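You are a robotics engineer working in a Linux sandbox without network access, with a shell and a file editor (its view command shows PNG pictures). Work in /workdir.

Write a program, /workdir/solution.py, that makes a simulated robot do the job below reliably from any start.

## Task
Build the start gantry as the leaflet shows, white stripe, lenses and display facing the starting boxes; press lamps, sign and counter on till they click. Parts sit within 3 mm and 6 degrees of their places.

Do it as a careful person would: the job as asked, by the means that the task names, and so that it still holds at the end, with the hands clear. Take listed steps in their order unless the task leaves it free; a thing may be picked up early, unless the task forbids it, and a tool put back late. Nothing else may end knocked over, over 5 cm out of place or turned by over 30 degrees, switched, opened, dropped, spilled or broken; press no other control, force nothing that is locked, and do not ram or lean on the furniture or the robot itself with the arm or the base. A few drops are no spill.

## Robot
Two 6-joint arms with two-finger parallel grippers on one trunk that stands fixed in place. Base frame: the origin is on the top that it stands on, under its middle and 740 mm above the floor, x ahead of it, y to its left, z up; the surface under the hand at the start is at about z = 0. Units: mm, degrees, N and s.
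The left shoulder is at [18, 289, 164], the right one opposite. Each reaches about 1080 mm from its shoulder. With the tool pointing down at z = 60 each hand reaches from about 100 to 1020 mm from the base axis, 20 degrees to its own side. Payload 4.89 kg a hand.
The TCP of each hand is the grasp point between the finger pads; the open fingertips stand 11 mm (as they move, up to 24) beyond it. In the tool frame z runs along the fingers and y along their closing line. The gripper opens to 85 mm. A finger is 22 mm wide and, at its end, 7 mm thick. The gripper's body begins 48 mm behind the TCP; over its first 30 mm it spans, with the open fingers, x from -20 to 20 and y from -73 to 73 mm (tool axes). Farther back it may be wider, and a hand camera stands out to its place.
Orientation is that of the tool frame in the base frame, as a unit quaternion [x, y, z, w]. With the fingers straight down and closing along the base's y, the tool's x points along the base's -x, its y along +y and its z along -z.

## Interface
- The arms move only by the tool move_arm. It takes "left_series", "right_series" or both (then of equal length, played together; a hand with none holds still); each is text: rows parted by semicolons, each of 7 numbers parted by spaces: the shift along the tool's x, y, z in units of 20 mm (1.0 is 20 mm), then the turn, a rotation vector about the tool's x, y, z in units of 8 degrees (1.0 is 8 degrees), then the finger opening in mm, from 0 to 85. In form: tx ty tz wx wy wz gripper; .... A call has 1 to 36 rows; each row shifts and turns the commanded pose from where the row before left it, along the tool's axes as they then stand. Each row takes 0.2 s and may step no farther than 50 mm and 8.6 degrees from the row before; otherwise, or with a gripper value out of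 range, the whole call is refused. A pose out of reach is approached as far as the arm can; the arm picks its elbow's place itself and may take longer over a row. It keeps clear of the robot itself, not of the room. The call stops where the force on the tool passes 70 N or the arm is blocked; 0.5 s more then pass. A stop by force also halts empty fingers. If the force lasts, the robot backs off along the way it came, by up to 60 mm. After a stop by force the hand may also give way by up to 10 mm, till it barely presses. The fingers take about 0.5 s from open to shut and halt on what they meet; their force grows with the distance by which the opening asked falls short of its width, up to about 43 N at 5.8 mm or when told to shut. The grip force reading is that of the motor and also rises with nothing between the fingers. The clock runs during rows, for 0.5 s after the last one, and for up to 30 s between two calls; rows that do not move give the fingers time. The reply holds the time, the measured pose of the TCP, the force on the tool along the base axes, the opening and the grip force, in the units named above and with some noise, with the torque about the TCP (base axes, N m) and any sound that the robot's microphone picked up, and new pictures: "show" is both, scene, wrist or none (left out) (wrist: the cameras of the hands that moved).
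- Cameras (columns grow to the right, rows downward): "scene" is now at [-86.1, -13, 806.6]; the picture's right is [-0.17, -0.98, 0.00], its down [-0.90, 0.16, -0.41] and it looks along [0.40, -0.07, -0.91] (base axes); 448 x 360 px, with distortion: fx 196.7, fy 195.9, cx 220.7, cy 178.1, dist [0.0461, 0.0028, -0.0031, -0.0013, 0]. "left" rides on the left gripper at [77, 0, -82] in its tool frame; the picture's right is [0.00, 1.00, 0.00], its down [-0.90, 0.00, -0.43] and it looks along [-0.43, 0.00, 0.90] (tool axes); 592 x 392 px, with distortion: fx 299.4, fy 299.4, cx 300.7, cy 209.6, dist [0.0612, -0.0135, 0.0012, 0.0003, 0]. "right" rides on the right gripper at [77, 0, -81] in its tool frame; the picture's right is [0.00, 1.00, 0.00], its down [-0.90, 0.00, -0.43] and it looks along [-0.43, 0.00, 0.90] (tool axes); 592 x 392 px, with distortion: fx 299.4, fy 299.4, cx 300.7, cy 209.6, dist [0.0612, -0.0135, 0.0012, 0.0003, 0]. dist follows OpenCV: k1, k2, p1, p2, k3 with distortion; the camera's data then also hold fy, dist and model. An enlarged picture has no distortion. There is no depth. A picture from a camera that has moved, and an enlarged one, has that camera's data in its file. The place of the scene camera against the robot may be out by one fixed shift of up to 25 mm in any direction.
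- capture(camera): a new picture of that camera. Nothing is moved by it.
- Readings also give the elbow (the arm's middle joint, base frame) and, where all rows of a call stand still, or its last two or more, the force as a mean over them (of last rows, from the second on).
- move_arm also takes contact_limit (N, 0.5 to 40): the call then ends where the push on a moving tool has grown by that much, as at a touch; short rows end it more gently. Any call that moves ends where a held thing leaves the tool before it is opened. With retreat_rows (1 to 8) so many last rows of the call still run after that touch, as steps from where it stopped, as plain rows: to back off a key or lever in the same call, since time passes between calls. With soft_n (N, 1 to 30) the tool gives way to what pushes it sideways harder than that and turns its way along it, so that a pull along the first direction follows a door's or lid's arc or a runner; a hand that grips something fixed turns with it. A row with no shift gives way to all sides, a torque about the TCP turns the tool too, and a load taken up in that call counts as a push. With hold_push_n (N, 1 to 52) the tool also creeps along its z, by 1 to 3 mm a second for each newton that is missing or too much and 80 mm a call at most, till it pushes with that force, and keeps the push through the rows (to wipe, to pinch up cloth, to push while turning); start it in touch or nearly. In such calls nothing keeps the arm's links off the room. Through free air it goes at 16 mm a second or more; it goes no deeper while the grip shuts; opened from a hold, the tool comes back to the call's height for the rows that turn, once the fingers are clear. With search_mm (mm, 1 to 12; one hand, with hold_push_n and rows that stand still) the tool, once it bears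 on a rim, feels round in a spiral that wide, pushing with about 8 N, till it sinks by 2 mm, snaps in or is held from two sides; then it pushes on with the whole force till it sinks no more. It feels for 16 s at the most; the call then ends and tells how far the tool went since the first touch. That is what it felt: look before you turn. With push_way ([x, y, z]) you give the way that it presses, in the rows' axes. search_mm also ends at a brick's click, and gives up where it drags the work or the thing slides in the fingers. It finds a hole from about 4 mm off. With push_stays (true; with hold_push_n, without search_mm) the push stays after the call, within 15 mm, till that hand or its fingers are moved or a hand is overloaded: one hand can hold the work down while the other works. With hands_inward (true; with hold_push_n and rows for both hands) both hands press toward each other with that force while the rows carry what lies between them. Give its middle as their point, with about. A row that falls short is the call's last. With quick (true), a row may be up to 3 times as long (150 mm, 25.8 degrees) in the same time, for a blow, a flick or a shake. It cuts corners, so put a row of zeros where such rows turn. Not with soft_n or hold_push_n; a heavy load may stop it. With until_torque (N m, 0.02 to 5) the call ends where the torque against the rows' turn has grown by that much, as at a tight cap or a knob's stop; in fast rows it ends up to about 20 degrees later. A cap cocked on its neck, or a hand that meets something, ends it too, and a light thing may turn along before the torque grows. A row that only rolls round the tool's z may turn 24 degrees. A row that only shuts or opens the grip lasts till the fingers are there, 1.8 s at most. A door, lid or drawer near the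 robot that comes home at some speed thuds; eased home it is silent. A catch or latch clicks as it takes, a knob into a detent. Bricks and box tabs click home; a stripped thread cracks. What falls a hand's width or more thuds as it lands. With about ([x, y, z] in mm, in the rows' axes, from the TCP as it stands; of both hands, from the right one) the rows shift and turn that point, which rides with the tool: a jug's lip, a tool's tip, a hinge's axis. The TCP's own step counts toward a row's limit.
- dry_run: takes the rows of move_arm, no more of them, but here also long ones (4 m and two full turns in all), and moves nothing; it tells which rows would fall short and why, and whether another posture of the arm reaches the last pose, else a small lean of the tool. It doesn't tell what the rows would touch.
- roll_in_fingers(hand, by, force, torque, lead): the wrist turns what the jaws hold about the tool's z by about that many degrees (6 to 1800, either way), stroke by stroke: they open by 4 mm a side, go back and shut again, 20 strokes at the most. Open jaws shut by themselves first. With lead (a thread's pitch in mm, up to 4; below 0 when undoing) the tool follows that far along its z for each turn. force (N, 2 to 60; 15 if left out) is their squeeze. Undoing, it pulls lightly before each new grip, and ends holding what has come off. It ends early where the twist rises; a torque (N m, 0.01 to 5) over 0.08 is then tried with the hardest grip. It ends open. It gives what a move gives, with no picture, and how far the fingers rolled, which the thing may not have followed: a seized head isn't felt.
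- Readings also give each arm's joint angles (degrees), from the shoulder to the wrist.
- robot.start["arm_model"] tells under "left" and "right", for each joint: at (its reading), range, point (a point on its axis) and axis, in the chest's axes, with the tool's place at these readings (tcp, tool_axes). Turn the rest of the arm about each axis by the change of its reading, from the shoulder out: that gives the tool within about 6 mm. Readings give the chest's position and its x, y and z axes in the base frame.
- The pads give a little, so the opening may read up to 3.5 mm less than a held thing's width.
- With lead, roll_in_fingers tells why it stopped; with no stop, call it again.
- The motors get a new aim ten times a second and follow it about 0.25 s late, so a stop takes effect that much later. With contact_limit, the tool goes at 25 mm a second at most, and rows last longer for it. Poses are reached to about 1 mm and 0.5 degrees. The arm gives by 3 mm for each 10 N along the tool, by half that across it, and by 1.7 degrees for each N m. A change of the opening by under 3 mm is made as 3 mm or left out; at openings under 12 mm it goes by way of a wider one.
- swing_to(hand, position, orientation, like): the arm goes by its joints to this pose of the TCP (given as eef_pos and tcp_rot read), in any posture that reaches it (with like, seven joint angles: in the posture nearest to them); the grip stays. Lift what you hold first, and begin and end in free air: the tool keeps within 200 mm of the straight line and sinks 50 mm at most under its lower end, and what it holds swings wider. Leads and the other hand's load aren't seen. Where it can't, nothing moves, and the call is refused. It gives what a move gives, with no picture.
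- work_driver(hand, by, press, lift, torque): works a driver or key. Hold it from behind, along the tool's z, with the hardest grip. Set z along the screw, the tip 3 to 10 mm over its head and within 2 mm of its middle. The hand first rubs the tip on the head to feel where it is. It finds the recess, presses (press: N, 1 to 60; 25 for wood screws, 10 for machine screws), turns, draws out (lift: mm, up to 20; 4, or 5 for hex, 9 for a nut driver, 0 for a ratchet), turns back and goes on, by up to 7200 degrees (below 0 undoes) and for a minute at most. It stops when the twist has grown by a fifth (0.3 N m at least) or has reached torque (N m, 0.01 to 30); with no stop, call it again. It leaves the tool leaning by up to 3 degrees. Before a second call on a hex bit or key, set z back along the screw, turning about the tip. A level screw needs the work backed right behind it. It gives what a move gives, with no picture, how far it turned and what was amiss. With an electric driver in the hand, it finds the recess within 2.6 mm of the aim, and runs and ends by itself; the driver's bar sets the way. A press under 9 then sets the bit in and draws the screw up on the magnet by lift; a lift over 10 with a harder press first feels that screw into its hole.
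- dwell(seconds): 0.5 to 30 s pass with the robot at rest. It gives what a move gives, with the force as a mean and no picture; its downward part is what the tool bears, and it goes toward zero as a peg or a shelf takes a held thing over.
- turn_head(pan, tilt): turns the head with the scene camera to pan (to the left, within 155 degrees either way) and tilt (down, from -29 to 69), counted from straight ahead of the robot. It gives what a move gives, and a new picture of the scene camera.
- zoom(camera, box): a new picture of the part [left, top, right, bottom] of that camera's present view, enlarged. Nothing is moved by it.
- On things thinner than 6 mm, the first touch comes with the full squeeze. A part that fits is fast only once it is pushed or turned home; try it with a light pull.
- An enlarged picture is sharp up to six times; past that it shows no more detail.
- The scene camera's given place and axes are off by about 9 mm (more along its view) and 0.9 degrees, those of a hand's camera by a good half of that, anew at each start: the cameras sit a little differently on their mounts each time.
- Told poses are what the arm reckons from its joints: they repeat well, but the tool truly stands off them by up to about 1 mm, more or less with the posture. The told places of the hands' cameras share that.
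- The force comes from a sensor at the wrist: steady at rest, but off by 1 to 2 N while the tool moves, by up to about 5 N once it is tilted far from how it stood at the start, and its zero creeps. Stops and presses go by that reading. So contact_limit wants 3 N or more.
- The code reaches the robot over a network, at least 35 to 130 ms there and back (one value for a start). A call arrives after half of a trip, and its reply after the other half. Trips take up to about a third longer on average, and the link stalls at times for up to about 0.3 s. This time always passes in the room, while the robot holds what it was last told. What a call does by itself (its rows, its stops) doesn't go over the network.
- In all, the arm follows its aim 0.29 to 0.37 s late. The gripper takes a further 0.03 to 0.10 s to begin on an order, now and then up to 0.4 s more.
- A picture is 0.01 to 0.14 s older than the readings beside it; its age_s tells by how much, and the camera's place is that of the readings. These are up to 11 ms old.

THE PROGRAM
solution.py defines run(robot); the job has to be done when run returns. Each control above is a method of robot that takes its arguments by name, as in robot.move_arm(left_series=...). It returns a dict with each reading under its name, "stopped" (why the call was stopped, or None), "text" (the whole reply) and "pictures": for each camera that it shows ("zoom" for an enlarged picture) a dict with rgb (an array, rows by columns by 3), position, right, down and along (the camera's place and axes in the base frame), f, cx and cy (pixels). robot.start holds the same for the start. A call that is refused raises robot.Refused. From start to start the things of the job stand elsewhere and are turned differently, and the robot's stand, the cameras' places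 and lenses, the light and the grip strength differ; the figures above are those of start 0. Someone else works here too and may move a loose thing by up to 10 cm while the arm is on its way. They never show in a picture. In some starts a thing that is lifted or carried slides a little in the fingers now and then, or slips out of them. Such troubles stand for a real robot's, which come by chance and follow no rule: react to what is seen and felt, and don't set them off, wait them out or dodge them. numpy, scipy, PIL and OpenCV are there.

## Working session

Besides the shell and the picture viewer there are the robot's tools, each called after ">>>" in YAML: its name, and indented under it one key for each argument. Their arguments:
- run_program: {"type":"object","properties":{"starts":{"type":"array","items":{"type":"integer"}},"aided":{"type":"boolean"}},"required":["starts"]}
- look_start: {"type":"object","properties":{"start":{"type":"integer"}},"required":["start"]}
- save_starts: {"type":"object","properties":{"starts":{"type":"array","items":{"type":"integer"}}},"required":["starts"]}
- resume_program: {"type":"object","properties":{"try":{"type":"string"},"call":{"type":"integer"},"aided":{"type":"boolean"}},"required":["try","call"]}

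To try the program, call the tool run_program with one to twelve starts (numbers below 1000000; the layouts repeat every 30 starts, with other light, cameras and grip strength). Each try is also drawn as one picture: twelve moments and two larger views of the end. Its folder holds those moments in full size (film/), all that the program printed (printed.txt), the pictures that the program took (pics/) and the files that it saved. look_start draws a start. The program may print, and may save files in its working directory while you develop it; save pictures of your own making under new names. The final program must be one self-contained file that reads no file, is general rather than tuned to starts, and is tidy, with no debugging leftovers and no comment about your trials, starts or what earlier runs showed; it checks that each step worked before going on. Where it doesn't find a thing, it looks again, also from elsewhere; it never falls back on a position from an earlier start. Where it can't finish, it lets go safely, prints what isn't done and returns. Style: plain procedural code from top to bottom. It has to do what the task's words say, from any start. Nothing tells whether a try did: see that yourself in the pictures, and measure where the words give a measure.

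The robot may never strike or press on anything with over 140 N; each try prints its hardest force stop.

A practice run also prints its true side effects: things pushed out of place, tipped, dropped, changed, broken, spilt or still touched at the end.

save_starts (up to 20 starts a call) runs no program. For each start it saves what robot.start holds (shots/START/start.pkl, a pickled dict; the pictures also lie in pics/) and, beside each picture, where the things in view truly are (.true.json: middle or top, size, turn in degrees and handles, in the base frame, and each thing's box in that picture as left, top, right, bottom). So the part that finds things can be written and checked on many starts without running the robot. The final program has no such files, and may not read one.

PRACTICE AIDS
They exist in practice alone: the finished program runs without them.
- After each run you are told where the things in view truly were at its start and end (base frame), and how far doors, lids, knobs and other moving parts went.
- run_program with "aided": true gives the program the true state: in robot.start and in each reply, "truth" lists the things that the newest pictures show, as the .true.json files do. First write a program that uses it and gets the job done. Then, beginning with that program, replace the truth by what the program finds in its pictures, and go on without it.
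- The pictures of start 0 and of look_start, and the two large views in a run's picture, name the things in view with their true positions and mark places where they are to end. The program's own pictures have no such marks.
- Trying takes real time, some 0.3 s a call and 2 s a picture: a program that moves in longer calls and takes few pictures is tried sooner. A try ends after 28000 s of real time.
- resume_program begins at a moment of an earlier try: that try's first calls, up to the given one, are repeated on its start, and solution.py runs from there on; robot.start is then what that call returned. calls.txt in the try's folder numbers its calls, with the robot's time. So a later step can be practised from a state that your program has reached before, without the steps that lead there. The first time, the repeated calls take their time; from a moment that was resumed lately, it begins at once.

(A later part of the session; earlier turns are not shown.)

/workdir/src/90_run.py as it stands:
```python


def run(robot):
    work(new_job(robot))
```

```bash
cd /workdir && ls && ls src dev && wc -l src/* && cat dev/odd.sh dev/final.py dev/build.sh dev/t_all.py
```

```text
__pycache__
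dev
pics
runs
shots
solution.py
src
start0
dev:
build.sh
cal0.py
drag_tail.py
drop_tail.py
ed.py
f1.py
f10.py
f11.py
f12.py
f13.py
f14.py
f2.py
f3.py
f4.py
f5.py
f6.py
f7.py
f8.py
f9.py
feas.py
final.py
flipset.py
hand_set.py
lib.py
meas.py
mkdrop.sh
mont.py
odd.sh
plan_test.py
show.py
t_all.py
t_front.py
t_meas.py
t_probe.py
t_room.py
t_survey.py
tip_tail.py
x0.py

src:
10_geom.py
11_dbg.py
20_kit.py
30_edges.py
40_arm.py
50_move.py
60_see.py
65_find.py
70_plan.py
80_work.py
90_run.py
   139 src/10_geom.py
     9 src/11_dbg.py
   113 src/20_kit.py
   108 src/30_edges.py
    95 src/40_arm.py
   251 src/50_move.py
   188 src/60_see.py
   440 src/65_find.py
   260 src/70_plan.py
   501 src/80_work.py
     4 src/90_run.py
  2108 total
#!/bin/sh
# odd.sh run-glob [context]: the unusual lines of the logs
for d in /workdir/runs/$1*; do echo "== $d"; grep -E -B${2:-0} "TRUTH|LOST|NO |GONE|BLOCKED|NOT THERE|STOP|FAILED|SOUND|Error|DONE|in hand|UNSEATED|MISSED|PINCH|RESYNC|ASIDE|LAY DOWN|PLATE|SEARCH|BACK OFF|fallen|DROP|RIVAL" $d/log.txt | grep -v -E "^--|dropped \[\]|^SOUND" | cut -c1-190 | head -${3:-40}; done
import glob,re,subprocess
src=''.join(open(f).read() for f in sorted(glob.glob('/workdir/src/[0-8]*.py')) if '11_dbg' not in f)
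src=re.sub(r'    def note\(what\):\n.*\n\n','',src)
src=''.join(l for l in src.splitlines(True) if not re.match(r'\s*(if .*: )?(DBG|note)\(',l))
src=src.replace('def work(job):\n','def run(robot):\n    job = new_job(robot)\n')
assert 'DBG' not in src and 'pic(' not in src
open('/workdir/solution.py','w').write(src)
subprocess.run(['python3','-m','py_compile','/workdir/solution.py'],check=True)
#!/bin/sh
cd /workdir; cat src/[1-8]*.py ${1:-src/90_run.py} > solution.py; python3 -m py_compile solution.py

import pickle, traceback
np.set_printoptions(suppress=True, precision=2, linewidth=200)
NAMES={'striped barrier':BARRIER,'tyre stack':TYRE,'lattice tower':TOWER,'blue gantry beam':BEAM,'red start lamp':LAMPS[0],'yellow start lamp':LAMPS[1],'green start lamp':LAMPS[2],'chequered sign':SIGN,'purple lap counter':COUNTER}
class Spy:
    def __init__(s,r): s.r=r; s.start=r.start; s.truth=[]; s.t=0; s.sounds=[]
    def __getattr__(s,n):
        def f(**k):
            out=getattr(s.r,n)(**k)
            if n in('zoom','capture'): s.truth=out.get('truth',[])
            s.t=out.get('time_s',s.t)
            for t in out['text'].split('\n'):
                if 'thud' in t or 'crack' in t: DBG('SOUND',s.t,t[:150])
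            return out
        return f
_look=look
def look(job,hand,points=None,margin=0.0):
    v=_look(job,hand,points,margin)
    if v is None: return v
    m={k:a for k,a in v.items() if k not in("gx","gy","hand","rgb","blind")}
    m.update(opening=round(job["reading"][hand+"_grip_width"]),aim=dict(job["aim"]),truth=job["robot"].truth,plate=job["plate"],t=job["robot"].t,
        parts=[(p["kind"]["name"],p["pose"],p["hand"],p.get("in_hand"),p["seated"]) for p in job["parts"]])
    job["meta"].append(m)
    for t in job["robot"].truth:
        k=NAMES.get(t["name"])
        if k is None: continue
        ps=[p for p in job["parts"] if p["kind"] is k]
        if any(p["pose"] is None and p["last"] is None for p in ps): continue
        d=min([np.linalg.norm(carry(v["tool"]@p["in_hand"] if p["hand"]==hand else p["pose"],k["middle"])-t["centre"]) for p in ps if p["pose"] is not None],default=99)
        key=(t["name"],tuple(np.round(np.array(t["centre"])/6)))
        if d>4.5 and key not in job["told"]:
            job["told"].add(key); DBG("  TRUTH",pic(job),f'{job["robot"].t:.0f}s',t["name"],t["centre"],t["yaw"],t["tilt"],"off",round(d))
    return v
def extra(job): pass
def run(robot):
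    job=new_job(Spy(robot)); job["meta"]=[]; job["told"]=set()
    try:
        work(job)
        DBG("DONE",job["robot"].t,len(steps_left(job)))
        extra(job)
    except Exception:
        DBG("FAILED",traceback.format_exc()[-700:])
    finally:
        pickle.dump({k:job[k] for k in ("heights","near","mat","plate","meta","error","gains")},open("room.pkl","wb"))
```

```bash
cd /workdir && cat src/80_work.py
```

```text
# ---------------------------------------------------------------- handling parts

GIVE = 0.3  # mm by which the arm gives for each newton


def tell(part, news):
    print(f"The {part['kind']['name']} {news}.")


def tool_now(job, hand):
    return tool_frame(job["reading"], hand)


def present_grip(part):
    return {"frame": inverse(part["in_hand"]), "width": part["width"]}


def let_go(job, part, gap=12):
    """Open the fingers and draw them back."""
    hand = part["hand"]
    set_fingers(job, hand, part["width"] + gap)
    part["hand"] = None
    glide(job, hand, job["aim"][hand] @ APPROACH)


def still_held(job, part):
    """Check by the fingers' opening that a part is in the hand; if it has dropped out, forget where it is."""
    hand = part["hand"]
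    if hand is None:
        return False
    part["pose"] = tool_now(job, hand) @ part["in_hand"]
    if not fingers_met(job, hand):
        return True
    DBG("LOST", part["kind"]["name"], middle_of(part).round(), job["reading"]["text"].split("\n")[-1][:60])
    tell(part, "slipped out of the fingers")
    let_go(job, part)
    forget(part, fallen=True)
    return False


def lift(job, hand, height):
    glide(job, hand, shifted(job["aim"][hand], [0, 0, height]), 8, contact_limit=15)


def lay_down(job, part):
    """Lower a part that hangs in the fingers anyhow onto a free spot, and let go when it touches."""
    hand, height = part["hand"], 2 * part["kind"]["radius"] + 20
    DBG("LAY DOWN", part["kind"]["name"])
    lift(job, hand, 30)
    spots, clear = free_spots(job, part, None)
    spots.sort(key=lambda spot: -min(clear[cells(np.array(spot))], part["kind"]["radius"] + 45))
    ends = [downward([x, y, min(height, 150)], yaw) for x, y, _ in spots[:30] for yaw in range(0, 360, 45)]
    for end in ends:
        low = frame([*end[:2, 3], 30], end[:3, :3])
        if fingers_met(job, hand) or room_left(job, hand, [low], 85, obstacles(job)) >= 0 and travel(job, hand, end):
            break
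    if still_held(job, part):
        glide(job, hand, shifted(job["aim"][hand], [0, 0, 27 - job["aim"][hand][2, 3]]), 4, contact_limit=4)
    if still_held(job, part):
        let_go(job, part, 24)
        forget(part, fallen=True)


def fit_in_hand(view, kind, in_hand, width, fresh):
    """The share of edges found and the frame of a part between the pads, where it may have sunk or turned.

    One view tells little of its distance, so the smallest and likeliest change that fits is believed:
    a fresh grip may be off sideways, and later on the part's weight draws it down.
    """
    tool = view["tool"]
    down = unit(-tool[2, :3] * [1, 0, 1])
    pivot = tool @ frame([0, 0, fingertip(width) - 10], np.column_stack([np.cross([0, 1, 0], down), [0, 1, 0], down]))
    rest = inverse(pivot) @ tool @ in_hand

    def attempt(slid, sunk, angle, reaches):
        start = pivot @ nudge([slid, 0, sunk, 0, angle, 0]) @ rest
        spread = [0.5 if fresh else 0.2, 1, 0.4 if fresh and not sunk else 1, 1.2, 3 if angle else 1, 1.2]
        T, found, _ = fit([view], kind, start, spread, reaches, pivot=pivot)
        change = inverse(pivot) @ T @ inverse(rest)
        (slid, _, sunk), angle = change[:3, 3], rotation_vector(change[:3, :3])[1]
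        doubt = (min(0.02 * slid ** 2, 0.2) + min(0.02 * sunk ** 2, 0.07 + 0.004 * abs(sunk) + 0.06 * (sunk < 0))
                 + min(0.003 * angle ** 2, 0.06 + 0.002 * abs(angle)))
        return found - doubt, found, inverse(tool) @ pivot @ nudge([slid, 0, sunk, 0, angle, 0]) @ rest

    best = attempt(0, 0, 0, (2, 1.6, 1.4))
    for enough, slides, angles in ((0.83, (0,), (0, -8, 8)), (0.75, (0, -4, 4), (0, -9, 9, -18, 18)),
                                   (0.6, (0, -6, 6), (-28, 28, -40, 40, -55, 55))):
        if best[0] < enough:
            starts = itertools.product(slides, (0, 4.5, 9, 14, -4), angles, ((2, 1.6, 1.4), (3.5, 2.2, 1.4)))
            best = max([best] + [attempt(*start) for start in starts], key=lambda guess: guess[0])
    return best[1:]


def measure_in_hand(job, part, fresh=False):
    """See how a part sits between the fingers. False if that is unclear, or if it has dropped out."""
    if not still_held(job, part):
        return False
    kind, hand = part["kind"], part["hand"]
    corners = np.clip(carry(part["in_hand"], kind["corners"]), [-150, -60, -20], [60, 60, 200])
    view = look(job, hand, carry(tool_now(job, hand), corners), 14)
    found, in_hand = fit_in_hand(view, kind, part["in_hand"], part["width"], fresh)
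    if found < 0.6 or np.greater(apart(kind, in_hand, part["in_hand"]), (2, 3)).any(): DBG("  in hand", kind["name"], pic(job), round(found, 2), np.round(apart(kind, in_hand, part["in_hand"]), 1), job["reading"][hand + "_grip_width"])
    part["clear"] = found > 0.5 and abs(job["reading"][hand + "_grip_width"] - part["width"]) < 4.5
    if part["clear"]:
        part["in_hand"] = in_hand
    return still_held(job, part) and part["clear"]


def take(job, plan):
    """Grip a part as planned and lift it. False if it is not in the hand then."""
    hand, part, grip = plan["hand"], plan["part"], plan["grip"]
    kind, before, tool = part["kind"], part["pose"], plan["from"] @ grip["frame"]
    if not travel(job, hand, tool @ APPROACH, grip["width"] + 16):
        DBG("NO WAY to take", kind["name"])
        part["failed"].append(tool)
        return False
    if not restudy(job, hand, part):
        DBG("GONE", kind["name"], pic(job))
        tell(part, "is not where it was seen")
        part["failed"].append(tool)
        forget(part)
        return False
    T = max(twins(kind, part["pose"]), key=lambda twin: np.trace(twin[:3, :3].T @ plan["from"][:3, :3]))
    distance, angle = apart(kind, before, T)
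    DBG("take", kind["name"], hand[0], pic(job), middle_of(part).round(), round(part["guesses"][0][1], 2), round(distance, 1), round(angle, 1), "tilt", round(tilt_of(tool)), "seat" if plan["seat"] else "")
    if distance > 5 or angle > 9:
        return False
    part["failed"].append(tool)
    solids, unturned = obstacles(job, part), shifted(plan["from"], (T @ grip["frame"] - tool)[:3, 3])
    for T in (T, unturned) if angle < 4 else (T,):
        lifted = lift_off(job, hand, grip, T, solids, -2)
        if lifted is not None and grip_room(job, hand, grip, T, solids, 16, 0) >= -2:
            break
    else:
        DBG("NO ROOM")
        return False
    tool = T @ grip["frame"]
    glide(job, hand, tool @ frame([0, 0, -35]))
    if not glide(job, hand, tool, 9, contact_limit=9) and np.linalg.norm(tool_now(job, hand)[:3, 3] - tool[:3, 3]) > 3:
        DBG("BLOCKED", tool_now(job, hand)[:3, 3] - tool[:3, 3], job["reading"]["text"].split("\n")[-1][:200])
        glide(job, hand, tool @ APPROACH)
        return False
    off = inverse(tool_now(job, hand)) @ tool
    part.update(hand=hand, width=grip["width"], fallen=False,
                in_hand=nudge([off[0, 3], 0, off[2, 3], 0, rotation_vector(off[:3, :3])[1], 0]) @ inverse(grip["frame"]))
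    if abs(set_fingers(job, hand, 0) - grip["width"]) > 4:
        DBG("MISSED", kind["name"], job["reading"][hand + "_grip_width"])
        tell(part, "was missed by the fingers")
        let_go(job, part, 16)
        forget(part, fallen=True)
        return False
    follow(job, hand, [shifted(tool, [0, 0, 6])] + line(shifted(tool, [0, 0, 6]), lifted, 10))
    return measure_in_hand(job, part, fresh=True)


def pinch_out(job, part):
    """Fetch a small part into the open with a rough grip, which turns it between the pads. False if there is none."""
    use_hand(job, "right")
    for tool, opening, lifted in itertools.islice(ways_to_pinch(job, part), 0, 40, 4):
        if travel(job, "right", tool @ APPROACH, opening):
            glide(job, "right", tool, 6, contact_limit=6)
            width = round(set_fingers(job, "right", 0))
            DBG("PINCH", part["kind"]["name"], width, "tilt", round(tilt_of(tool)), (tool_now(job, "right") - tool)[:3, 3].round(1))
            part.update(hand="right", width=width, in_hand=inverse(tool_now(job, "right")) @ part["pose"])
            follow(job, "right", [shifted(tool, [0, 0, 6])] + line(shifted(tool, [0, 0, 6]), lifted, 10))
            if still_held(job, part):
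                lay_down(job, part)
            return True
    return False


def shove_out(job, part):
    """Slide a part that no grip gets at into the open. False if there is no way to."""
    use_hand(job, "right")
    for tool, shift in itertools.islice(ways_to_shove(job, part), 5):
        if travel(job, "right", tool @ APPROACH, 0):
            glide(job, "right", tool, 6, contact_limit=14)
            DBG("SHOVE", part["kind"]["name"], shift.round(), "tilt", round(tilt_of(tool)), tool[:3, 3].round(), job["reading"]["right_ft_force"])
            glide(job, "right", shifted(job["aim"]["right"], shift), 6, contact_limit=12)
            DBG("   shoved", (job["aim"]["right"] - tool)[:3, 3].round(1), job["reading"]["right_ft_force"], job["reading"]["stopped"])
            glide(job, "right", shifted(job["aim"]["right"], [0, 0, 10] - 4 * unit(shift)) @ APPROACH)
            part["pose"] = shifted(part["pose"], shift / 2)
            forget(part, fallen=True)
            return True
    return False


def move_held(job, part, T, height, step, **options):
    """Move a held part straight to a height over T."""
    return glide(job, part["hand"], shifted(T, [0, 0, height]) @ inverse(part["in_hand"]), step, **options)


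def bring_over(job, part, T, height):
    """Carry a held part till it hovers over T with room to go on, watching how it sits in the hand."""
    hand = part["hand"]

    def unmoved():
        before = part["in_hand"]
        return measure_in_hand(job, part) and np.less(apart(part["kind"], before, part["in_hand"]), (2.5, 3)).all()

    for _ in range(4):
        if grip_room(job, hand, present_grip(part), T, obstacles(job), 10) < -3:
            DBG("NO ROOM over")
            return False
        arrived = travel(job, hand, shifted(T, [0, 0, height + 25]) @ inverse(part["in_hand"]))
        if unmoved():
            if not arrived:
                DBG("NO WAY over")
                return False
            lowered = move_held(job, part, T, height, 5, contact_limit=6)
            if unmoved() and lowered:
                return True
            if not lowered: DBG("NO LOWER", job["reading"]["stopped"])
        if not (part["hand"] and part["clear"]):
            return False
        lift(job, hand, 25)
    return False


def set_down(job, part, T):
    """Lower a held part till the table bears it at T, and let go. If something is in the way, it stays held."""
    hand, kind = part["hand"], part["kind"]
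    if not bring_over(job, part, T, 20):
        return
    if move_held(job, part, T, 8, 6, contact_limit=6):
        move_held(job, part, T, -3 - kind["radius"] / 7, 2, contact_limit=4)
    if not still_held(job, part):
        return
    DBG("  set down", (part["pose"][:3, 3] - T[:3, 3]).round(1), T[:3, 3].round(), "tilt", round(tilt_of(job["aim"][hand])))
    if part["pose"][2, 3] > T[2, 3] + 5:
        DBG("NO FLOOR")
        move_held(job, part, T, 42, 10)
        return
    let_go(job, part)
    believe(part, [(40, 1, T), (0, 1, T @ frame(axes=turn("z", 180)))] if T[2, 2] > 0.99 else [(0, 1, T)])
    if not restudy(job, hand, part):
        DBG("NOT THERE", pic(job))
        forget(part, fallen=True)


def put_aside(job, part, away):
    """Set a held part down far from a point, in the best rest that the grip allows."""
    hand, kind = part["hand"], part["kind"]
    DBG("ASIDE", kind["name"])
    spots, clear = free_spots(job, part, away)
    rests = [twin for k in np.argsort(kind["ranks"]) for twin in twins(kind, resting(kind, kind["rests"][k], 0, 0))
             if hold_cost(present_grip(part), twin) < np.inf]
    ends = (T for rest in rests for T in ways_to_set_down(job, hand, part, present_grip(part), rest[:3, :3],
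                                                          spots[:60], clear, obstacles(job)))
    for T in itertools.islice(ends, 0, 60, 20):
        if not (part["hand"] and part["clear"]):
            break
        set_down(job, part, T)
    if part["hand"]:
        lay_down(job, part)


def push_home(job, part, seat):
    """Lower a held part onto its pegs. True if it is down, and has clicked if it is one that clicks."""
    hand, kind = part["hand"], part["kind"]
    clicks = any(kind is other for other in PRESSED)

    def left_over():
        return (tool_now(job, hand) @ part["in_hand"])[2, 3] - seat[2, 3]

    def is_home():
        return "snap" in job["heard"] if clicks else left_over() < 2

    def note(what):
        DBG("  ", what, ((tool_now(job, hand) @ part["in_hand"])[:3, 3] - seat[:3, 3]).round(1), job["reading"][hand + "_ft_force"][2], "snap" * ("snap" in job["heard"]))

    def press(force):
        glide(job, hand, shifted(job["aim"][hand], [0, 0, (tool_now(job, hand) - job["aim"][hand])[2, 3] - GIVE * force]), 1.5)
        if force: note(f"press {force}")

    def feel_for_hole():
        down = job["aim"][hand][:3, :3].T @ [0, 0, -1]
        if follow(job, hand, [job["aim"][hand]] * 8, hold_push_n=12, search_mm=4, push_way=down.round(4).tolist()):
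            job["aim"][hand] = shifted(tool_now(job, hand), [0, 0, -GIVE * job["reading"][hand + "_ft_force"][2]])
        note("SEARCH " + str(job["reading"]["stopped"])[30:70])

    job["heard"] = ""
    move_held(job, part, seat, kind["peg"] + 2, 5)
    for force in (25, 40) if clicks else (14, 22):
        glide(job, hand, shifted(job["aim"][hand], [0, 0, -left_over() - 2]), 3, contact_limit=14)
        note("lower")
        if not is_home() and left_over() > 2 and not measure_in_hand(job, part):
            return False
        if not is_home() and left_over() > 3.5:
            feel_for_hole()
        if not is_home() and not fingers_met(job, hand):
            press(force)
        press(0)
        if is_home() or fingers_met(job, hand):
            break
    if clicks:
        return is_home()
    return measure_in_hand(job, part) and is_home() and apart(kind, part["pose"], seat)[1] < 4


def shows_in_place(job, hand, part):
    """Whether a part shows in its seat from where the hand is."""
    kind, seat = part["kind"], part["pose"]
    view = look(job, hand, carry(seat, kind["corners"]), 10)
    if view is None:
        return False
    T, found, _ = fit([view], kind, seat, [1] * 6, (2.5, 1.5, 1, 0.8), in_sight(job, part))
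    distance, angle = apart(kind, T, seat)
    DBG("  seated", pic(job), kind["name"], round(found, 2), round(distance, 1), round(angle, 1))
    return found > 0.55 and distance < 2.6 and angle < 5


def sits_in_place(job, hand, part):
    """Whether a part shows in its seat, from where the hand is or from other sides."""
    return shows_in_place(job, hand, part) or any(look_aslant(job, hand, part, toward) and shows_in_place(job, hand, part)
                                                  for toward in (0, 60, -60, 180, 120, -120))


def seen_seat(job, part, seat):
    """A seat as the camera sees it on the beam or the plate under the hand; None if these are not where they were."""
    view, kind = look(job, part["hand"]), part["kind"]
    supports = [(BEAM, p["pose"]) for p in job["parts"] if p["kind"] is BEAM and p["seated"]] + [(PLATE, job["plate"])]
    for model, place in supports:
        others = [thing for thing in in_sight(job) if thing[0] is not model] + [(kind, view["tool"] @ part["in_hand"])]
        T, found, _ = fit([view], model, place, [1, 1, 0.5, 0.1, 0.1, 0.3], (2.5, 1.5, 1), others, pivot=frame(seat[:3, 3]))
        seen = T @ inverse(place) @ seat
        DBG("  support", pic(job), round(found, 2), (seen[:3, 3] - seat[:3, 3]).round(1), rotation_vector(seen[:3, :3] @ seat[:3, :3].T).round(1)[2])
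        if found > 0.5 and apart(kind, seen, seat)[0] < 3:
            return frame([*seen[:2, 3], seat[2, 3]], seat[:3, :3])
    return None


def follow_plate(job):
    """Look for the plate anew; if it has moved, take what is built on it along. Gives the change."""
    before, now = job["plate"], find_plate(job)
    DBG("PLATE", now is not None and (now - before)[:3, 3].round(1))
    if now is None or np.abs(carry(now, PLATE["corners"]) - carry(before, PLATE["corners"])).max() < 2:
        return np.eye(4)
    job["plate"] = now
    for part in standing(job):
        if part["seated"]:
            part["pose"] = now @ inverse(before) @ part["pose"]
    return now @ inverse(before)


def look_on_pegs(job, hand, part, seat):
    """Look whether a part that slipped out over its seat has come to rest there."""
    if np.linalg.norm(part["last"][:2] - seat[:2, 3]) < 25:
        part.update(pose=seat, guesses=[(0, 1, shifted(seat, [0, 0, z])) for z in (0, part["kind"]["peg"])])
        study_fallen(job, hand, part)


def put_in_place(job, part, seat):
    """Fit a held part into its seat and let go. False if it is still held then, or has slipped out."""
    hand, kind = part["hand"], part["kind"]
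    doubted = any(p["kind"] is BEAM and p["seated"] for p in job["parts"])
    for _ in range(3):
        if not bring_over(job, part, seat, kind["peg"] + 10):
            break
        aim = seen_seat(job, part, seat)
        if aim is None and not doubted:
            seat, doubted = follow_plate(job) @ seat, True
            use_hand(job, hand)
        elif push_home(job, part, seat if aim is None else aim):
            let_go(job, part, 10)
            part.update(pose=seat, seated=True)
            if not sits_in_place(job, hand, part):
                DBG("UNSEATED")
                tell(part, "does not show in its place")
                forget(part, fallen=True)
            return True
        elif still_held(job, part):
            lift(job, hand, kind["peg"] + 20)
        if not still_held(job, part):
            break
    return False


def carry_out(job, plan):
    """Make one planned move. Where the part cannot go where it should, it is put aside to be studied anew."""
    hand, part = plan["hand"], plan["part"]
    use_hand(job, hand)
    if take(job, plan):
        if not plan["seat"]:
            set_down(job, part, plan["to"])
        elif not put_in_place(job, part, plan["to"]) and not part["hand"]:
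            look_on_pegs(job, hand, part, plan["to"])
    if part["hand"]:
        tell(part, "is put aside for a new grip")
        put_aside(job, part, plan["to"][:3, 3])
        part["fallen"] = True


def bring(job, kind, place=None, insist=True):
    """Bring a loose part of a kind to its place on the plate; with no place, stand it upright. True if that is done.

    With insist, room is made where no grip gets at the part.
    """
    for _ in range(14):
        seat = None if place is None else job["plate"] @ frame(place)
        search(job, kind)
        parts = [part for part in loose(job) if part["kind"] is kind]
        if not parts:
            break
        part = parts[0] if seat is None else min(parts, key=lambda p: np.linalg.norm(middle_of(p) - seat[:3, 3]) - 1e3 * p["fallen"])
        if seat is None and rest_of(kind, part["pose"]) == 0:
            return True
        use_hand(job, "right")
        inspect(job, "right", part)
        search(job, None)
        if part["pose"] is None or seat is None and rest_of(kind, part["pose"]) == 0:
            continue
        plan = plan_move(job, part, seat) or insist and plan_to_clear(job, part, seat)
        if plan:
            carry_out(job, plan)
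        elif not (insist and (kind["radius"] < 40 and pinch_out(job, part) or shove_out(job, part))):
            DBG("NO PLAN", kind["name"], middle_of(part).round())
            break
        if part["seated"]:
            return True
    return False


# ---------------------------------------------------------------- the job

def new_job(robot):
    job = {"robot": robot, "reading": robot.start, "heard": "", "plate": None, "mat": None, "calibrated": [], "mount": {},
           "aim": {hand: tool_frame(robot.start, hand) for hand in SIDE}, "opening": dict.fromkeys(SIDE, 85),
           "error": dict.fromkeys(SIDE, np.eye(4)), "gains": dict.fromkeys(SIDE, np.ones(3)),
           "parts": [{"kind": kind, "pose": None, "last": None, "hand": None, "seated": False, "fallen": False,
                      "sought": False, "clear": False, "failed": []} for kind, _ in STEPS]}
    for name in ("heights", "near", "round"):
        job[name] = np.full([len(steps) for steps in GRID], UNSEEN, np.float32)
    for hand in SIDE:
        job["mount"][hand] = inverse(job["aim"][hand]) @ camera_frame(robot.start["pictures"][hand])
    return job


def get_bearings(job):
    """Find the plate, calibrate the camera on it, and look over the table."""
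    for hand in SIDE:
        glide(job, hand, shifted(job["aim"][hand], [0, 0, max(0, 370 - job["aim"][hand][2, 3])]), 40)
    job["plate"] = find_plate(job)
    if job["plate"] is None:
        raise RuntimeError("the start plate was not found")
    use_hand(job, "right")
    survey(job)


def steps_left(job):
    seats = [part["pose"][:3, 3] for part in job["parts"] if part["seated"]]
    return [(kind, place) for kind, place in STEPS if all(np.linalg.norm(carry(job["plate"], place) - seat) > 5 for seat in seats)]


def check_gantry(job):
    """Look at the gantry from its front, and forget the place of each part that does not show there."""
    use_hand(job, "right")
    front = heading_of(job["plate"][:3, 1]) + np.array([0, 20, -20])
    overlook(job, "right", carry(job["plate"], [0, 0, 80]), 320, (35, 25, 15, 0), front)
    for part in [part for part in standing(job) if part["seated"] and not shows_in_place(job, "right", part)]:
        if not sits_in_place(job, "right", part):
            DBG("UNSEATED at the end", part["kind"]["name"])
            tell(part, "no longer shows in its place")
            forget(part, fallen=True)


def build(job):
    """Take the leaflet's open steps in their order; the small parts are stood up before the gantry is in the way."""
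    if job["mat"] is None:
        get_bearings(job)
    for kind, place in steps_left(job):
        if kind is TOWER or kind is BEAM:
            for small in PRESSED:
                bring(job, small, insist=kind is BEAM)
        if not bring(job, kind, place):
            raise RuntimeError(f"a {kind['name']} could not be put in its place")
    check_gantry(job)


def stand_clear(job):
    """Lay down what a hand still holds, and move both arms aside."""
    for hand in SIDE:
        if held_by(job, hand):
            lay_down(job, held_by(job, hand))
        park(job, hand)


def work(job):
    for _ in range(3):
        try:
            build(job)
        except Exception as trouble:
            DBG("FAILED", __import__("traceback").format_exc()[-500:])
            print("Trouble:", trouble)
        stand_clear(job)
        if not steps_left(job):
            print("The start gantry is built.")
            return
    print("Not in place:", ", ".join(kind["name"] for kind, _ in steps_left(job)))
```

>>> run_program:
  starts: [45,60,61,62,63,64,65,67,68,69]
  aided: true

```text
start 45: the program ran to its end; ended at 964 s after 578 calls; force stops 0; side effects: none; picture: runs/030_start45/film.png
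truly, at the start (base frame, mm): striped barrier middle [332.0, 105.0, 17.0], turned 36.0 degrees; tyre stack middle [518.0, 194.0, 15.0], turned -120.0 degrees; lattice tower middle [409.0, 122.0, 70.0], turned -110.0 degrees; striped barrier middle [293.0, -416.0, 17.0], turned 72.0 degrees; tyre stack middle [552.0, -415.0, 15.0], turned -49.0 degrees; lattice tower middle [338.0, -357.0, 70.0], turned -87.0 degrees; blue gantry beam middle [410.0, -58.0, 16.0], turned -89.0 degrees; red start lamp middle [142.0, -9.0, 13.0], turned -167.0 degrees; yellow start lamp middle [229.0, 80.0, 13.0], turned -6.0 degrees; green start lamp middle [472.0, 129.0, 13.0], turned 76.0 degrees; chequered sign middle [468.0, -308.0, 8.0], turned -28.0 degrees; purple lap counter middle [251.0, -352.0, 11.0], turned 22.0 degrees; gantry leaflet middle [614.0, -125.0, 133.0], turned -90.0 degrees; teal body shell middle [309.0, 340.0, 24.0], turned -93.0 degrees; red top deck middle [395.0, 450.0, 14.0], turned -90.0 degrees; deck rest middle [395.0, 450.0, 8.0], turned -90.0 degrees
truly, at the end (base frame, mm): striped barrier middle [315.0, -27.0, 29.0], turned 90.0 degrees; tyre stack middle [279.0, 3.0, 29.0], turned -68.0 degrees; lattice tower middle [343.0, 3.0, 82.0], turned -90.0 degrees; striped barrier middle [315.0, -223.0, 29.0], turned 90.0 degrees; tyre stack middle [279.0, -253.0, 29.0], turned 48.0 degrees; lattice tower middle [343.0, -253.0, 82.0], turned -90.0 degrees; blue gantry beam middle [343.0, -124.0, 148.0], turned -90.0 degrees; red start lamp middle [341.0, -90.0, 168.0], turned -90.0 degrees; yellow start lamp middle [341.0, -124.0, 168.0], turned -90.0 degrees; green start lamp middle [341.0, -158.0, 168.0], turned -90.0 degrees; chequered sign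 middle [343.0, -39.0, 177.0], turned 90.0 degrees; purple lap counter middle [343.0, -209.0, 170.0], turned -90.0 degrees
The yellow lamp is put aside for a new grip.
The yellow lamp is not where it was seen.
The green lamp is put aside for a new grip.
The start gantry is built.

start 60: the program ran to its end; ended at 914 s after 533 calls; force stops 0; side effects: none; picture: runs/030_start60/film.png
truly, at the start (base frame, mm): striped barrier middle [587.0, 95.0, 15.0], turned -141.0 degrees; tyre stack middle [435.0, 18.0, 17.0], turned -164.0 degrees; lattice tower middle [392.0, 99.0, 70.0], turned -69.0 degrees; striped barrier middle [470.0, -168.0, 17.0], turned 19.0 degrees; tyre stack middle [457.0, -297.0, 17.0], turned 177.0 degrees; lattice tower middle [482.0, -373.0, 70.0], turned -118.0 degrees; blue gantry beam middle [156.0, -200.0, 15.0], turned -37.0 degrees; red start lamp middle [233.0, 66.0, 13.0], turned -54.0 degrees; yellow start lamp middle [239.0, -32.0, 13.0], turned -4.0 degrees; green start lamp middle [474.0, -84.0, 13.0], turned -170.0 degrees; chequered sign middle [402.0, -395.0, 8.0], turned -96.0 degrees; purple lap counter middle [475.0, -440.0, 11.0], turned -170.0 degrees; gantry leaflet middle [664.0, -183.0, 133.0], turned -91.0 degrees; start plate middle [365.0, -175.0, 19.0], turned -90.0 degrees; teal body shell middle [359.0, 290.0, 24.0], turned -93.0 degrees
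truly, at the end (base frame, mm): striped barrier middle [365.0, -273.0, 29.0], turned -90.0 degrees; tyre stack middle [329.0, -47.0, 29.0], turned -103.0 degrees; lattice tower middle [393.0, -47.0, 82.0], turned -91.0 degrees; striped barrier middle [365.0, -77.0, 29.0], turned 90.0 degrees; tyre stack middle [329.0, -303.0, 29.0], turned 125.0 degrees; lattice tower middle [393.0, -303.0, 82.0], turned -91.0 degrees; blue gantry beam middle [393.0, -175.0, 148.0], turned -90.0 degrees; red start lamp middle [391.0, -141.0, 168.0], turned -90.0 degrees; yellow start lamp middle [391.0, -175.0, 168.0], turned -90.0 degrees; green start lamp middle [391.0, -209.0, 168.0], turned -90.0 degrees; chequered sign middle [393.0, -90.0, 177.0], turned 90.0 degrees; purple lap counter middle [393.0, -260.0, 170.0], turned -90.0 degrees
The green lamp was missed by the fingers.
The lap counter is put aside for a new grip.
The start gantry is built.

start 61: the program ran to its end; ended at 740 s after 496 calls; force stops 0; side effects: none; picture: runs/030_start61/film.png
truly, at the start (base frame, mm): striped barrier middle [398.0, 191.0, 17.0], turned -30.0 degrees; tyre stack middle [473.0, -128.0, 17.0], turned -2.0 degrees; lattice tower middle [455.0, 100.0, 70.0], turned -55.0 degrees; striped barrier middle [559.0, -460.0, 16.0], turned -149.0 degrees; tyre stack middle [312.0, -404.0, 17.0], turned 67.0 degrees; lattice tower middle [449.0, -450.0, 70.0], turned -102.0 degrees; blue gantry beam middle [153.0, -221.0, 15.0], turned -61.0 degrees; red start lamp middle [481.0, -30.0, 13.0], turned -160.0 degrees; yellow start lamp middle [315.0, 121.0, 13.0], turned -63.0 degrees; green start lamp middle [349.0, 36.0, 13.0], turned 90.0 degrees; purple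 lap counter middle [479.0, -313.0, 11.0], turned -100.0 degrees; gantry leaflet middle [664.0, -175.0, 133.0], turned -90.0 degrees; start plate middle [365.0, -175.0, 19.0], turned -90.0 degrees; teal body shell middle [359.0, 290.0, 24.0], turned -93.0 degrees
truly, at the end (base frame, mm): striped barrier middle [365.0, -77.0, 29.0], turned -90.0 degrees; tyre stack middle [329.0, -47.0, 29.0], turned 57.0 degrees; lattice tower middle [393.0, -47.0, 82.0], turned -90.0 degrees; striped barrier middle [365.0, -273.0, 29.0], turned -90.0 degrees; tyre stack middle [329.0, -303.0, 29.0], turned -166.0 degrees; lattice tower middle [393.0, -303.0, 82.0], turned -90.0 degrees; blue gantry beam middle [393.0, -175.0, 148.0], turned -90.0 degrees; red start lamp middle [391.0, -141.0, 168.0], turned -90.0 degrees; yellow start lamp middle [391.0, -175.0, 168.0], turned -90.0 degrees; green start lamp middle [391.0, -209.0, 168.0], turned -90.0 degrees; chequered sign middle [393.0, -90.0, 177.0], turned -90.0 degrees; purple lap counter middle [393.0, -260.0, 170.0], turned -90.0 degrees
The green lamp is not where it was seen.
The start gantry is built.

start 62: the program ran to its end; ended at 702 s after 485 calls; force stops 0; side effects: none; picture: runs/030_start62/film.png
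truly, at the start (base frame, mm): striped barrier middle [509.0, 74.0, 17.0], turned 87.0 degrees; tyre stack middle [376.0, -3.0, 17.0], turned 80.0 degrees; lattice tower middle [505.0, -102.0, 70.0], turned -78.0 degrees; striped barrier middle [508.0, -238.0, 17.0], turned -32.0 degrees; tyre stack middle [253.0, -477.0, 17.0], turned -121.0 degrees; lattice tower middle [379.0, -475.0, 70.0], turned -119.0 degrees; blue gantry beam middle [202.0, -80.0, 16.0], turned 178.0 degrees; red start lamp middle [256.0, 2.0, 13.0], turned 121.0 degrees; yellow start lamp middle [142.0, -297.0, 11.0], turned -145.0 degrees; green start lamp middle [236.0, -219.0, 13.0], turned -62.0 degrees; chequered sign middle [233.0, -395.0, 8.0], turned -27.0 degrees; purple lap counter middle [182.0, -543.0, 11.0], turned -105.0 degrees; gantry leaflet middle [665.0, -268.0, 133.0], turned -90.0 degrees; teal body shell middle [359.0, 190.0, 24.0], turned -93.0 degrees; red top deck middle [445.0, 300.0, 14.0], turned -90.0 degrees; deck rest middle [445.0, 300.0, 8.0], turned -90.0 degrees
truly, at the end (base frame, mm): striped barrier middle [365.0, -373.0, 29.0], turned 90.0 degrees; tyre stack middle [329.0, -147.0, 29.0], turned 140.0 degrees; lattice tower middle [393.0, -146.0, 82.0], turned -90.0 degrees; striped barrier middle [365.0, -177.0, 29.0], turned -90.0 degrees; lattice tower middle [393.0, -403.0, 82.0], turned -90.0 degrees; blue gantry beam middle [394.0, -275.0, 148.0], turned -90.0 degrees; red start lamp middle [392.0, -241.0, 168.0], turned -90.0 degrees; yellow start lamp middle [392.0, -275.0, 168.0], turned -90.0 degrees; green start lamp middle [392.0, -309.0, 168.0], turned -90.0 degrees; chequered sign middle [394.0, -190.0, 177.0], turned -90.0 degrees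; purple lap counter middle [394.0, -360.0, 170.0], turned -90.0 degrees; kit chassis middle [355.0, 425.0, 70.0], turned -90.0 degrees
The barrier is not where it was seen.
The start gantry is built.

start 63: the program ran to its end; ended at 670 s after 443 calls; force stops 0; side effects: none; picture: runs/030_start63/film.png
truly, at the start (base frame, mm): striped barrier middle [582.0, 93.0, 16.0], turned -43.0 degrees; tyre stack middle [363.0, 18.0, 17.0], turned -163.0 degrees; lattice tower middle [457.0, 75.0, 70.0], turned -122.0 degrees; lattice tower middle [477.0, -412.0, 70.0], turned -108.0 degrees; blue gantry beam middle [124.0, -186.0, 15.0], turned 148.0 degrees; red start lamp middle [259.0, -45.0, 13.0], turned 50.0 degrees; yellow start lamp middle [485.0, -42.0, 13.0], turned -42.0 degrees; green start lamp middle [284.0, 37.0, 13.0], turned -99.0 degrees; chequered sign middle [373.0, -416.0, 8.0], turned -62.0 degrees; purple lap counter middle [470.0, -173.0, 11.0], turned -75.0 degrees; gantry leaflet middle [664.0, -175.0, 133.0], turned -90.0 degrees; start plate middle [365.0, -175.0, 19.0], turned -90.0 degrees; teal body shell middle [359.0, 290.0, 24.0], turned -93.0 degrees
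truly, at the end (base frame, mm): striped barrier middle [365.0, -77.0, 29.0], turned 90.0 degrees; tyre stack middle [329.0, -47.0, 29.0], turned -103.0 degrees; lattice tower middle [393.0, -47.0, 82.0], turned -90.0 degrees; striped barrier middle [365.0, -273.0, 29.0], turned -90.0 degrees; tyre stack middle [329.0, -303.0, 29.0], turned 8.0 degrees; lattice tower middle [393.0, -303.0, 82.0], turned -90.0 degrees; blue gantry beam middle [393.0, -175.0, 148.0], turned -90.0 degrees; red start lamp middle [391.0, -141.0, 168.0], turned -90.0 degrees; yellow start lamp middle [391.0, -175.0, 168.0], turned -90.0 degrees; green start lamp middle [391.0, -209.0, 168.0], turned -90.0 degrees; chequered sign middle [393.0, -90.0, 177.0], turned -90.0 degrees; purple lap counter middle [393.0, -260.0, 170.0], turned -90.0 degrees
The start gantry is built.

start 64: the program ran to its end; ended at 906 s after 546 calls; force stops 0; side effects: none; picture: runs/030_start64/film.png
truly, at the start (base frame, mm): striped barrier middle [100.0, -211.0, 15.0], turned -123.0 degrees; tyre stack middle [460.0, -213.0, 17.0], turned 167.0 degrees; lattice tower middle [442.0, 10.0, 70.0], turned -99.0 degrees; striped barrier middle [414.0, -511.0, 17.0], turned -178.0 degrees; tyre stack middle [497.0, -367.0, 17.0], turned 77.0 degrees; lattice tower middle [479.0, -573.0, 70.0], turned -68.0 degrees; blue gantry beam middle [272.0, -326.0, 16.0], turned -90.0 degrees; red start lamp middle [433.0, 107.0, 13.0], turned 46.0 degrees; yellow start lamp middle [230.0, -94.0, 13.0], turned -160.0 degrees; green start lamp middle [374.0, -21.0, 13.0], turned -4.0 degrees; purple lap counter middle [509.0, -276.0, 11.0], turned 130.0 degrees; gantry leaflet middle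 [665.0, -288.0, 133.0], turned -90.0 degrees; start plate middle [365.0, -275.0, 19.0], turned -90.0 degrees; teal body shell middle [359.0, 190.0, 24.0], turned -93.0 degrees
truly, at the end (base frame, mm): striped barrier middle [365.0, -177.0, 29.0], turned -90.0 degrees; tyre stack middle [330.0, -147.0, 29.0], turned -124.0 degrees; lattice tower middle [393.0, -146.0, 82.0], turned -90.0 degrees; striped barrier middle [365.0, -373.0, 29.0], turned -90.0 degrees; tyre stack middle [329.0, -402.0, 29.0], turned 1.0 degrees; lattice tower middle [393.0, -403.0, 82.0], turned 0.0 degrees; blue gantry beam middle [393.0, -274.0, 148.0], turned -90.0 degrees; red start lamp middle [391.0, -240.0, 168.0], turned -90.0 degrees; yellow start lamp middle [391.0, -274.0, 168.0], turned -90.0 degrees; green start lamp middle [391.0, -308.0, 168.0], turned -90.0 degrees; chequered sign middle [393.0, -189.0, 177.0], turned -90.0 degrees; purple lap counter middle [393.0, -359.0, 170.0], turned -90.0 degrees; kit chassis middle [355.0, 425.0, 70.0], turned -90.0 degrees
The lap counter is not where it was seen.
The lap counter is put aside for a new grip.
The lap counter slipped out of the fingers.
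The lap counter slipped out of the fingers.
The start gantry is built.

start 65: the program ran to its end; ended at 914 s after 526 calls; force stops 0; side effects: none; picture: runs/030_start65/film.png
truly, at the start (base frame, mm): striped barrier middle [380.0, 39.0, 17.0], turned 180.0 degrees; tyre stack middle [198.0, 90.0, 17.0], turned -38.0 degrees; lattice tower middle [430.0, 53.0, 70.0], turned -74.0 degrees; striped barrier middle [435.0, -361.0, 17.0], turned -141.0 degrees; tyre stack middle [543.0, -487.0, 15.0], turned 59.0 degrees; lattice tower middle [438.0, -505.0, 70.0], turned -81.0 degrees; blue gantry beam middle [205.0, -201.0, 16.0], turned -83.0 degrees; red start lamp middle [68.0, -172.0, 11.0], turned 165.0 degrees; yellow start lamp middle [136.0, -286.0, 13.0], turned -106.0 degrees; green start lamp middle [63.0, -96.0, 11.0], turned -83.0 degrees; purple lap counter middle [422.0, -187.0, 11.0], turned -101.0 degrees; gantry leaflet middle [606.0, -198.0, 133.0], turned -91.0 degrees; start plate middle [315.0, -225.0, 19.0], turned -90.0 degrees
truly, at the end (base frame, mm): striped barrier middle [315.0, -127.0, 29.0], turned 90.0 degrees; tyre stack middle [279.0, -97.0, 29.0], turned -8.0 degrees; lattice tower middle [343.0, -97.0, 82.0], turned -90.0 degrees; striped barrier middle [315.0, -323.0, 29.0], turned -90.0 degrees; lattice tower middle [343.0, -353.0, 82.0], turned -90.0 degrees; blue gantry beam middle [343.0, -226.0, 148.0], turned -90.0 degrees; red start lamp middle [341.0, -192.0, 168.0], turned -90.0 degrees; yellow start lamp middle [341.0, -226.0, 168.0], turned -90.0 degrees; green start lamp middle [341.0, -260.0, 168.0], turned -90.0 degrees; chequered sign middle [343.0, -141.0, 177.0],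 turned 90.0 degrees; purple lap counter middle [343.0, -311.0, 170.0], turned -90.0 degrees
The sign is put aside for a new grip.
The beam slipped out of the fingers.
The red lamp is not where it was seen.
The start gantry is built.

start 67: the program ran to its end; ended at 689 s after 491 calls; force stops 0; side effects: none; picture: runs/030_start67/film.png
truly, at the start (base frame, mm): striped barrier middle [492.0, 162.0, 17.0], turned -82.0 degrees; tyre stack middle [221.0, -61.0, 17.0], turned -14.0 degrees; lattice tower middle [434.0, 109.0, 70.0], turned -89.0 degrees; striped barrier middle [281.0, -410.0, 17.0], turned 137.0 degrees; lattice tower middle [491.0, -301.0, 70.0], turned -87.0 degrees; blue gantry beam middle [268.0, -105.0, 16.0], turned -92.0 degrees; red start lamp middle [319.0, 154.0, 13.0], turned -38.0 degrees; yellow start lamp middle [475.0, -195.0, 13.0], turned -122.0 degrees; green start lamp middle [491.0, 24.0, 13.0], turned 101.0 degrees; chequered sign middle [187.0, -295.0, 7.0], turned 94.0 degrees; purple lap counter middle [106.0, -118.0, 9.0], turned -3.0 degrees; gantry leaflet middle [664.0, -124.0, 133.0], turned -89.0 degrees; teal body shell middle [359.0, 290.0, 24.0], turned -93.0 degrees; start plate middle [365.0, -175.0, 19.0], turned -90.0 degrees; red top deck middle [445.0, 400.0, 14.0], turned -90.0 degrees
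truly, at the end (base frame, mm): striped barrier middle [365.0, -77.0, 29.0], turned -90.0 degrees; tyre stack middle [329.0, -47.0, 29.0], turned 33.0 degrees; lattice tower middle [393.0, -47.0, 82.0], turned -90.0 degrees; striped barrier middle [365.0, -273.0, 29.0], turned 90.0 degrees; tyre stack middle [329.0, -303.0, 29.0], turned 31.0 degrees; lattice tower middle [393.0, -303.0, 82.0], turned -90.0 degrees; blue gantry beam middle [393.0, -175.0, 148.0], turned -90.0 degrees; red start lamp middle [391.0, -141.0, 168.0], turned -90.0 degrees; yellow start lamp middle [391.0, -175.0, 168.0], turned -90.0 degrees; green start lamp middle [391.0, -209.0, 168.0], turned -90.0 degrees; chequered sign middle [393.0, -90.0, 177.0], turned -90.0 degrees; purple lap counter middle [394.0, -260.0, 170.0], turned -90.0 degrees
The tyre stack is not where it was seen.
The start gantry is built.

start 68: the program ran to its end; ended at 794 s after 513 calls; force stops 0; side effects: none; picture: runs/030_start68/film.png
truly, at the start (base frame, mm): striped barrier middle [443.0, 219.0, 17.0], turned 8.0 degrees; tyre stack middle [343.0, 87.0, 17.0], turned 149.0 degrees; lattice tower middle [308.0, 140.0, 70.0], turned -112.0 degrees; striped barrier middle [413.0, -324.0, 17.0], turned -101.0 degrees; tyre stack middle [423.0, -209.0, 17.0], turned 84.0 degrees; lattice tower middle [303.0, -365.0, 70.0], turned -106.0 degrees; blue gantry beam middle [184.0, 11.0, 16.0], turned -88.0 degrees; red start lamp middle [105.0, -63.0, 11.0], turned -44.0 degrees; yellow start lamp middle [246.0, 262.0, 13.0], turned 127.0 degrees; green start lamp middle [207.0, -215.0, 13.0], turned -117.0 degrees; chequered sign middle [434.0, -131.0, 8.0], turned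 -145.0 degrees; purple lap counter middle [419.0, -450.0, 11.0], turned 39.0 degrees; gantry leaflet middle [617.0, -114.0, 133.0], turned -90.0 degrees; start plate middle [315.0, -125.0, 19.0], turned -90.0 degrees
truly, at the end (base frame, mm): striped barrier middle [315.0, -27.0, 29.0], turned -90.0 degrees; tyre stack middle [279.0, 3.0, 29.0], turned -111.0 degrees; lattice tower middle [343.0, 3.0, 82.0], turned -90.0 degrees; striped barrier middle [315.0, -223.0, 29.0], turned -90.0 degrees; tyre stack middle [279.0, -253.0, 29.0], turned -15.0 degrees; lattice tower middle [343.0, -253.0, 82.0], turned -90.0 degrees; blue gantry beam middle [343.0, -124.0, 148.0], turned -90.0 degrees; red start lamp middle [341.0, -90.0, 168.0], turned -90.0 degrees; yellow start lamp middle [341.0, -124.0, 168.0], turned -91.0 degrees; green start lamp middle [341.0, -158.0, 168.0], turned -90.0 degrees; chequered sign middle [343.0, -39.0, 177.0], turned -90.0 degrees; purple lap counter middle [343.0, -209.0, 170.0], turned -90.0 degrees
The start gantry is built.

start 69: the program ran to its end; ended at 791 s after 502 calls; force stops 0; side effects: none; picture: runs/030_start69/film.png
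truly, at the start (base frame, mm): striped barrier middle [484.0, -413.0, 17.0], turned -34.0 degrees; tyre stack middle [472.0, -320.0, 17.0], turned 156.0 degrees; lattice tower middle [381.0, -181.0, 70.0], turned -60.0 degrees; striped barrier middle [613.0, -651.0, 15.0], turned 91.0 degrees; lattice tower middle [406.0, -614.0, 70.0], turned -65.0 degrees; blue gantry beam middle [177.0, -369.0, 15.0], turned -83.0 degrees; red start lamp middle [478.0, -129.0, 13.0], turned 85.0 degrees; yellow start lamp middle [146.0, -144.0, 11.0], turned -11.0 degrees; green start lamp middle [251.0, -291.0, 13.0], turned -145.0 degrees; chequered sign middle [260.0, -694.0, 8.0], turned -24.0 degrees; purple lap counter middle [251.0, -612.0, 11.0], turned 167.0 degrees; teal body shell middle [359.0, 90.0, 24.0], turned -93.0 degrees; gold thumb nut middle [375.0, 172.0, 8.0], turned -90.0 degrees; red top deck middle [445.0, 200.0, 14.0], turned -90.0 degrees; gantry leaflet middle [664.0, -375.0, 133.0], turned -90.0 degrees; deck rest middle [445.0, 200.0, 8.0], turned -90.0 degrees
truly, at the end (base frame, mm): striped barrier middle [365.0, -277.0, 29.0], turned -90.0 degrees; tyre stack middle [329.0, -247.0, 29.0], turned -119.0 degrees; lattice tower middle [393.0, -247.0, 82.0], turned -90.0 degrees; lattice tower middle [393.0, -503.0, 82.0], turned -90.0 degrees; blue gantry beam middle [394.0, -376.0, 148.0], turned -90.0 degrees; red start lamp middle [392.0, -342.0, 168.0], turned -90.0 degrees; yellow start lamp middle [392.0, -376.0, 168.0], turned -90.0 degrees; green start lamp middle [392.0, -410.0, 168.0], turned -90.0 degrees; chequered sign middle [394.0, -291.0, 177.0], turned 90.0 degrees; purple lap counter middle [394.0, -461.0, 170.0], turned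 -90.0 degrees; kit chassis middle [355.0, 325.0, 70.0], turned -90.0 degrees
The green lamp is not where it was seen.
The sign is put aside for a new grip.
The start gantry is built.
```

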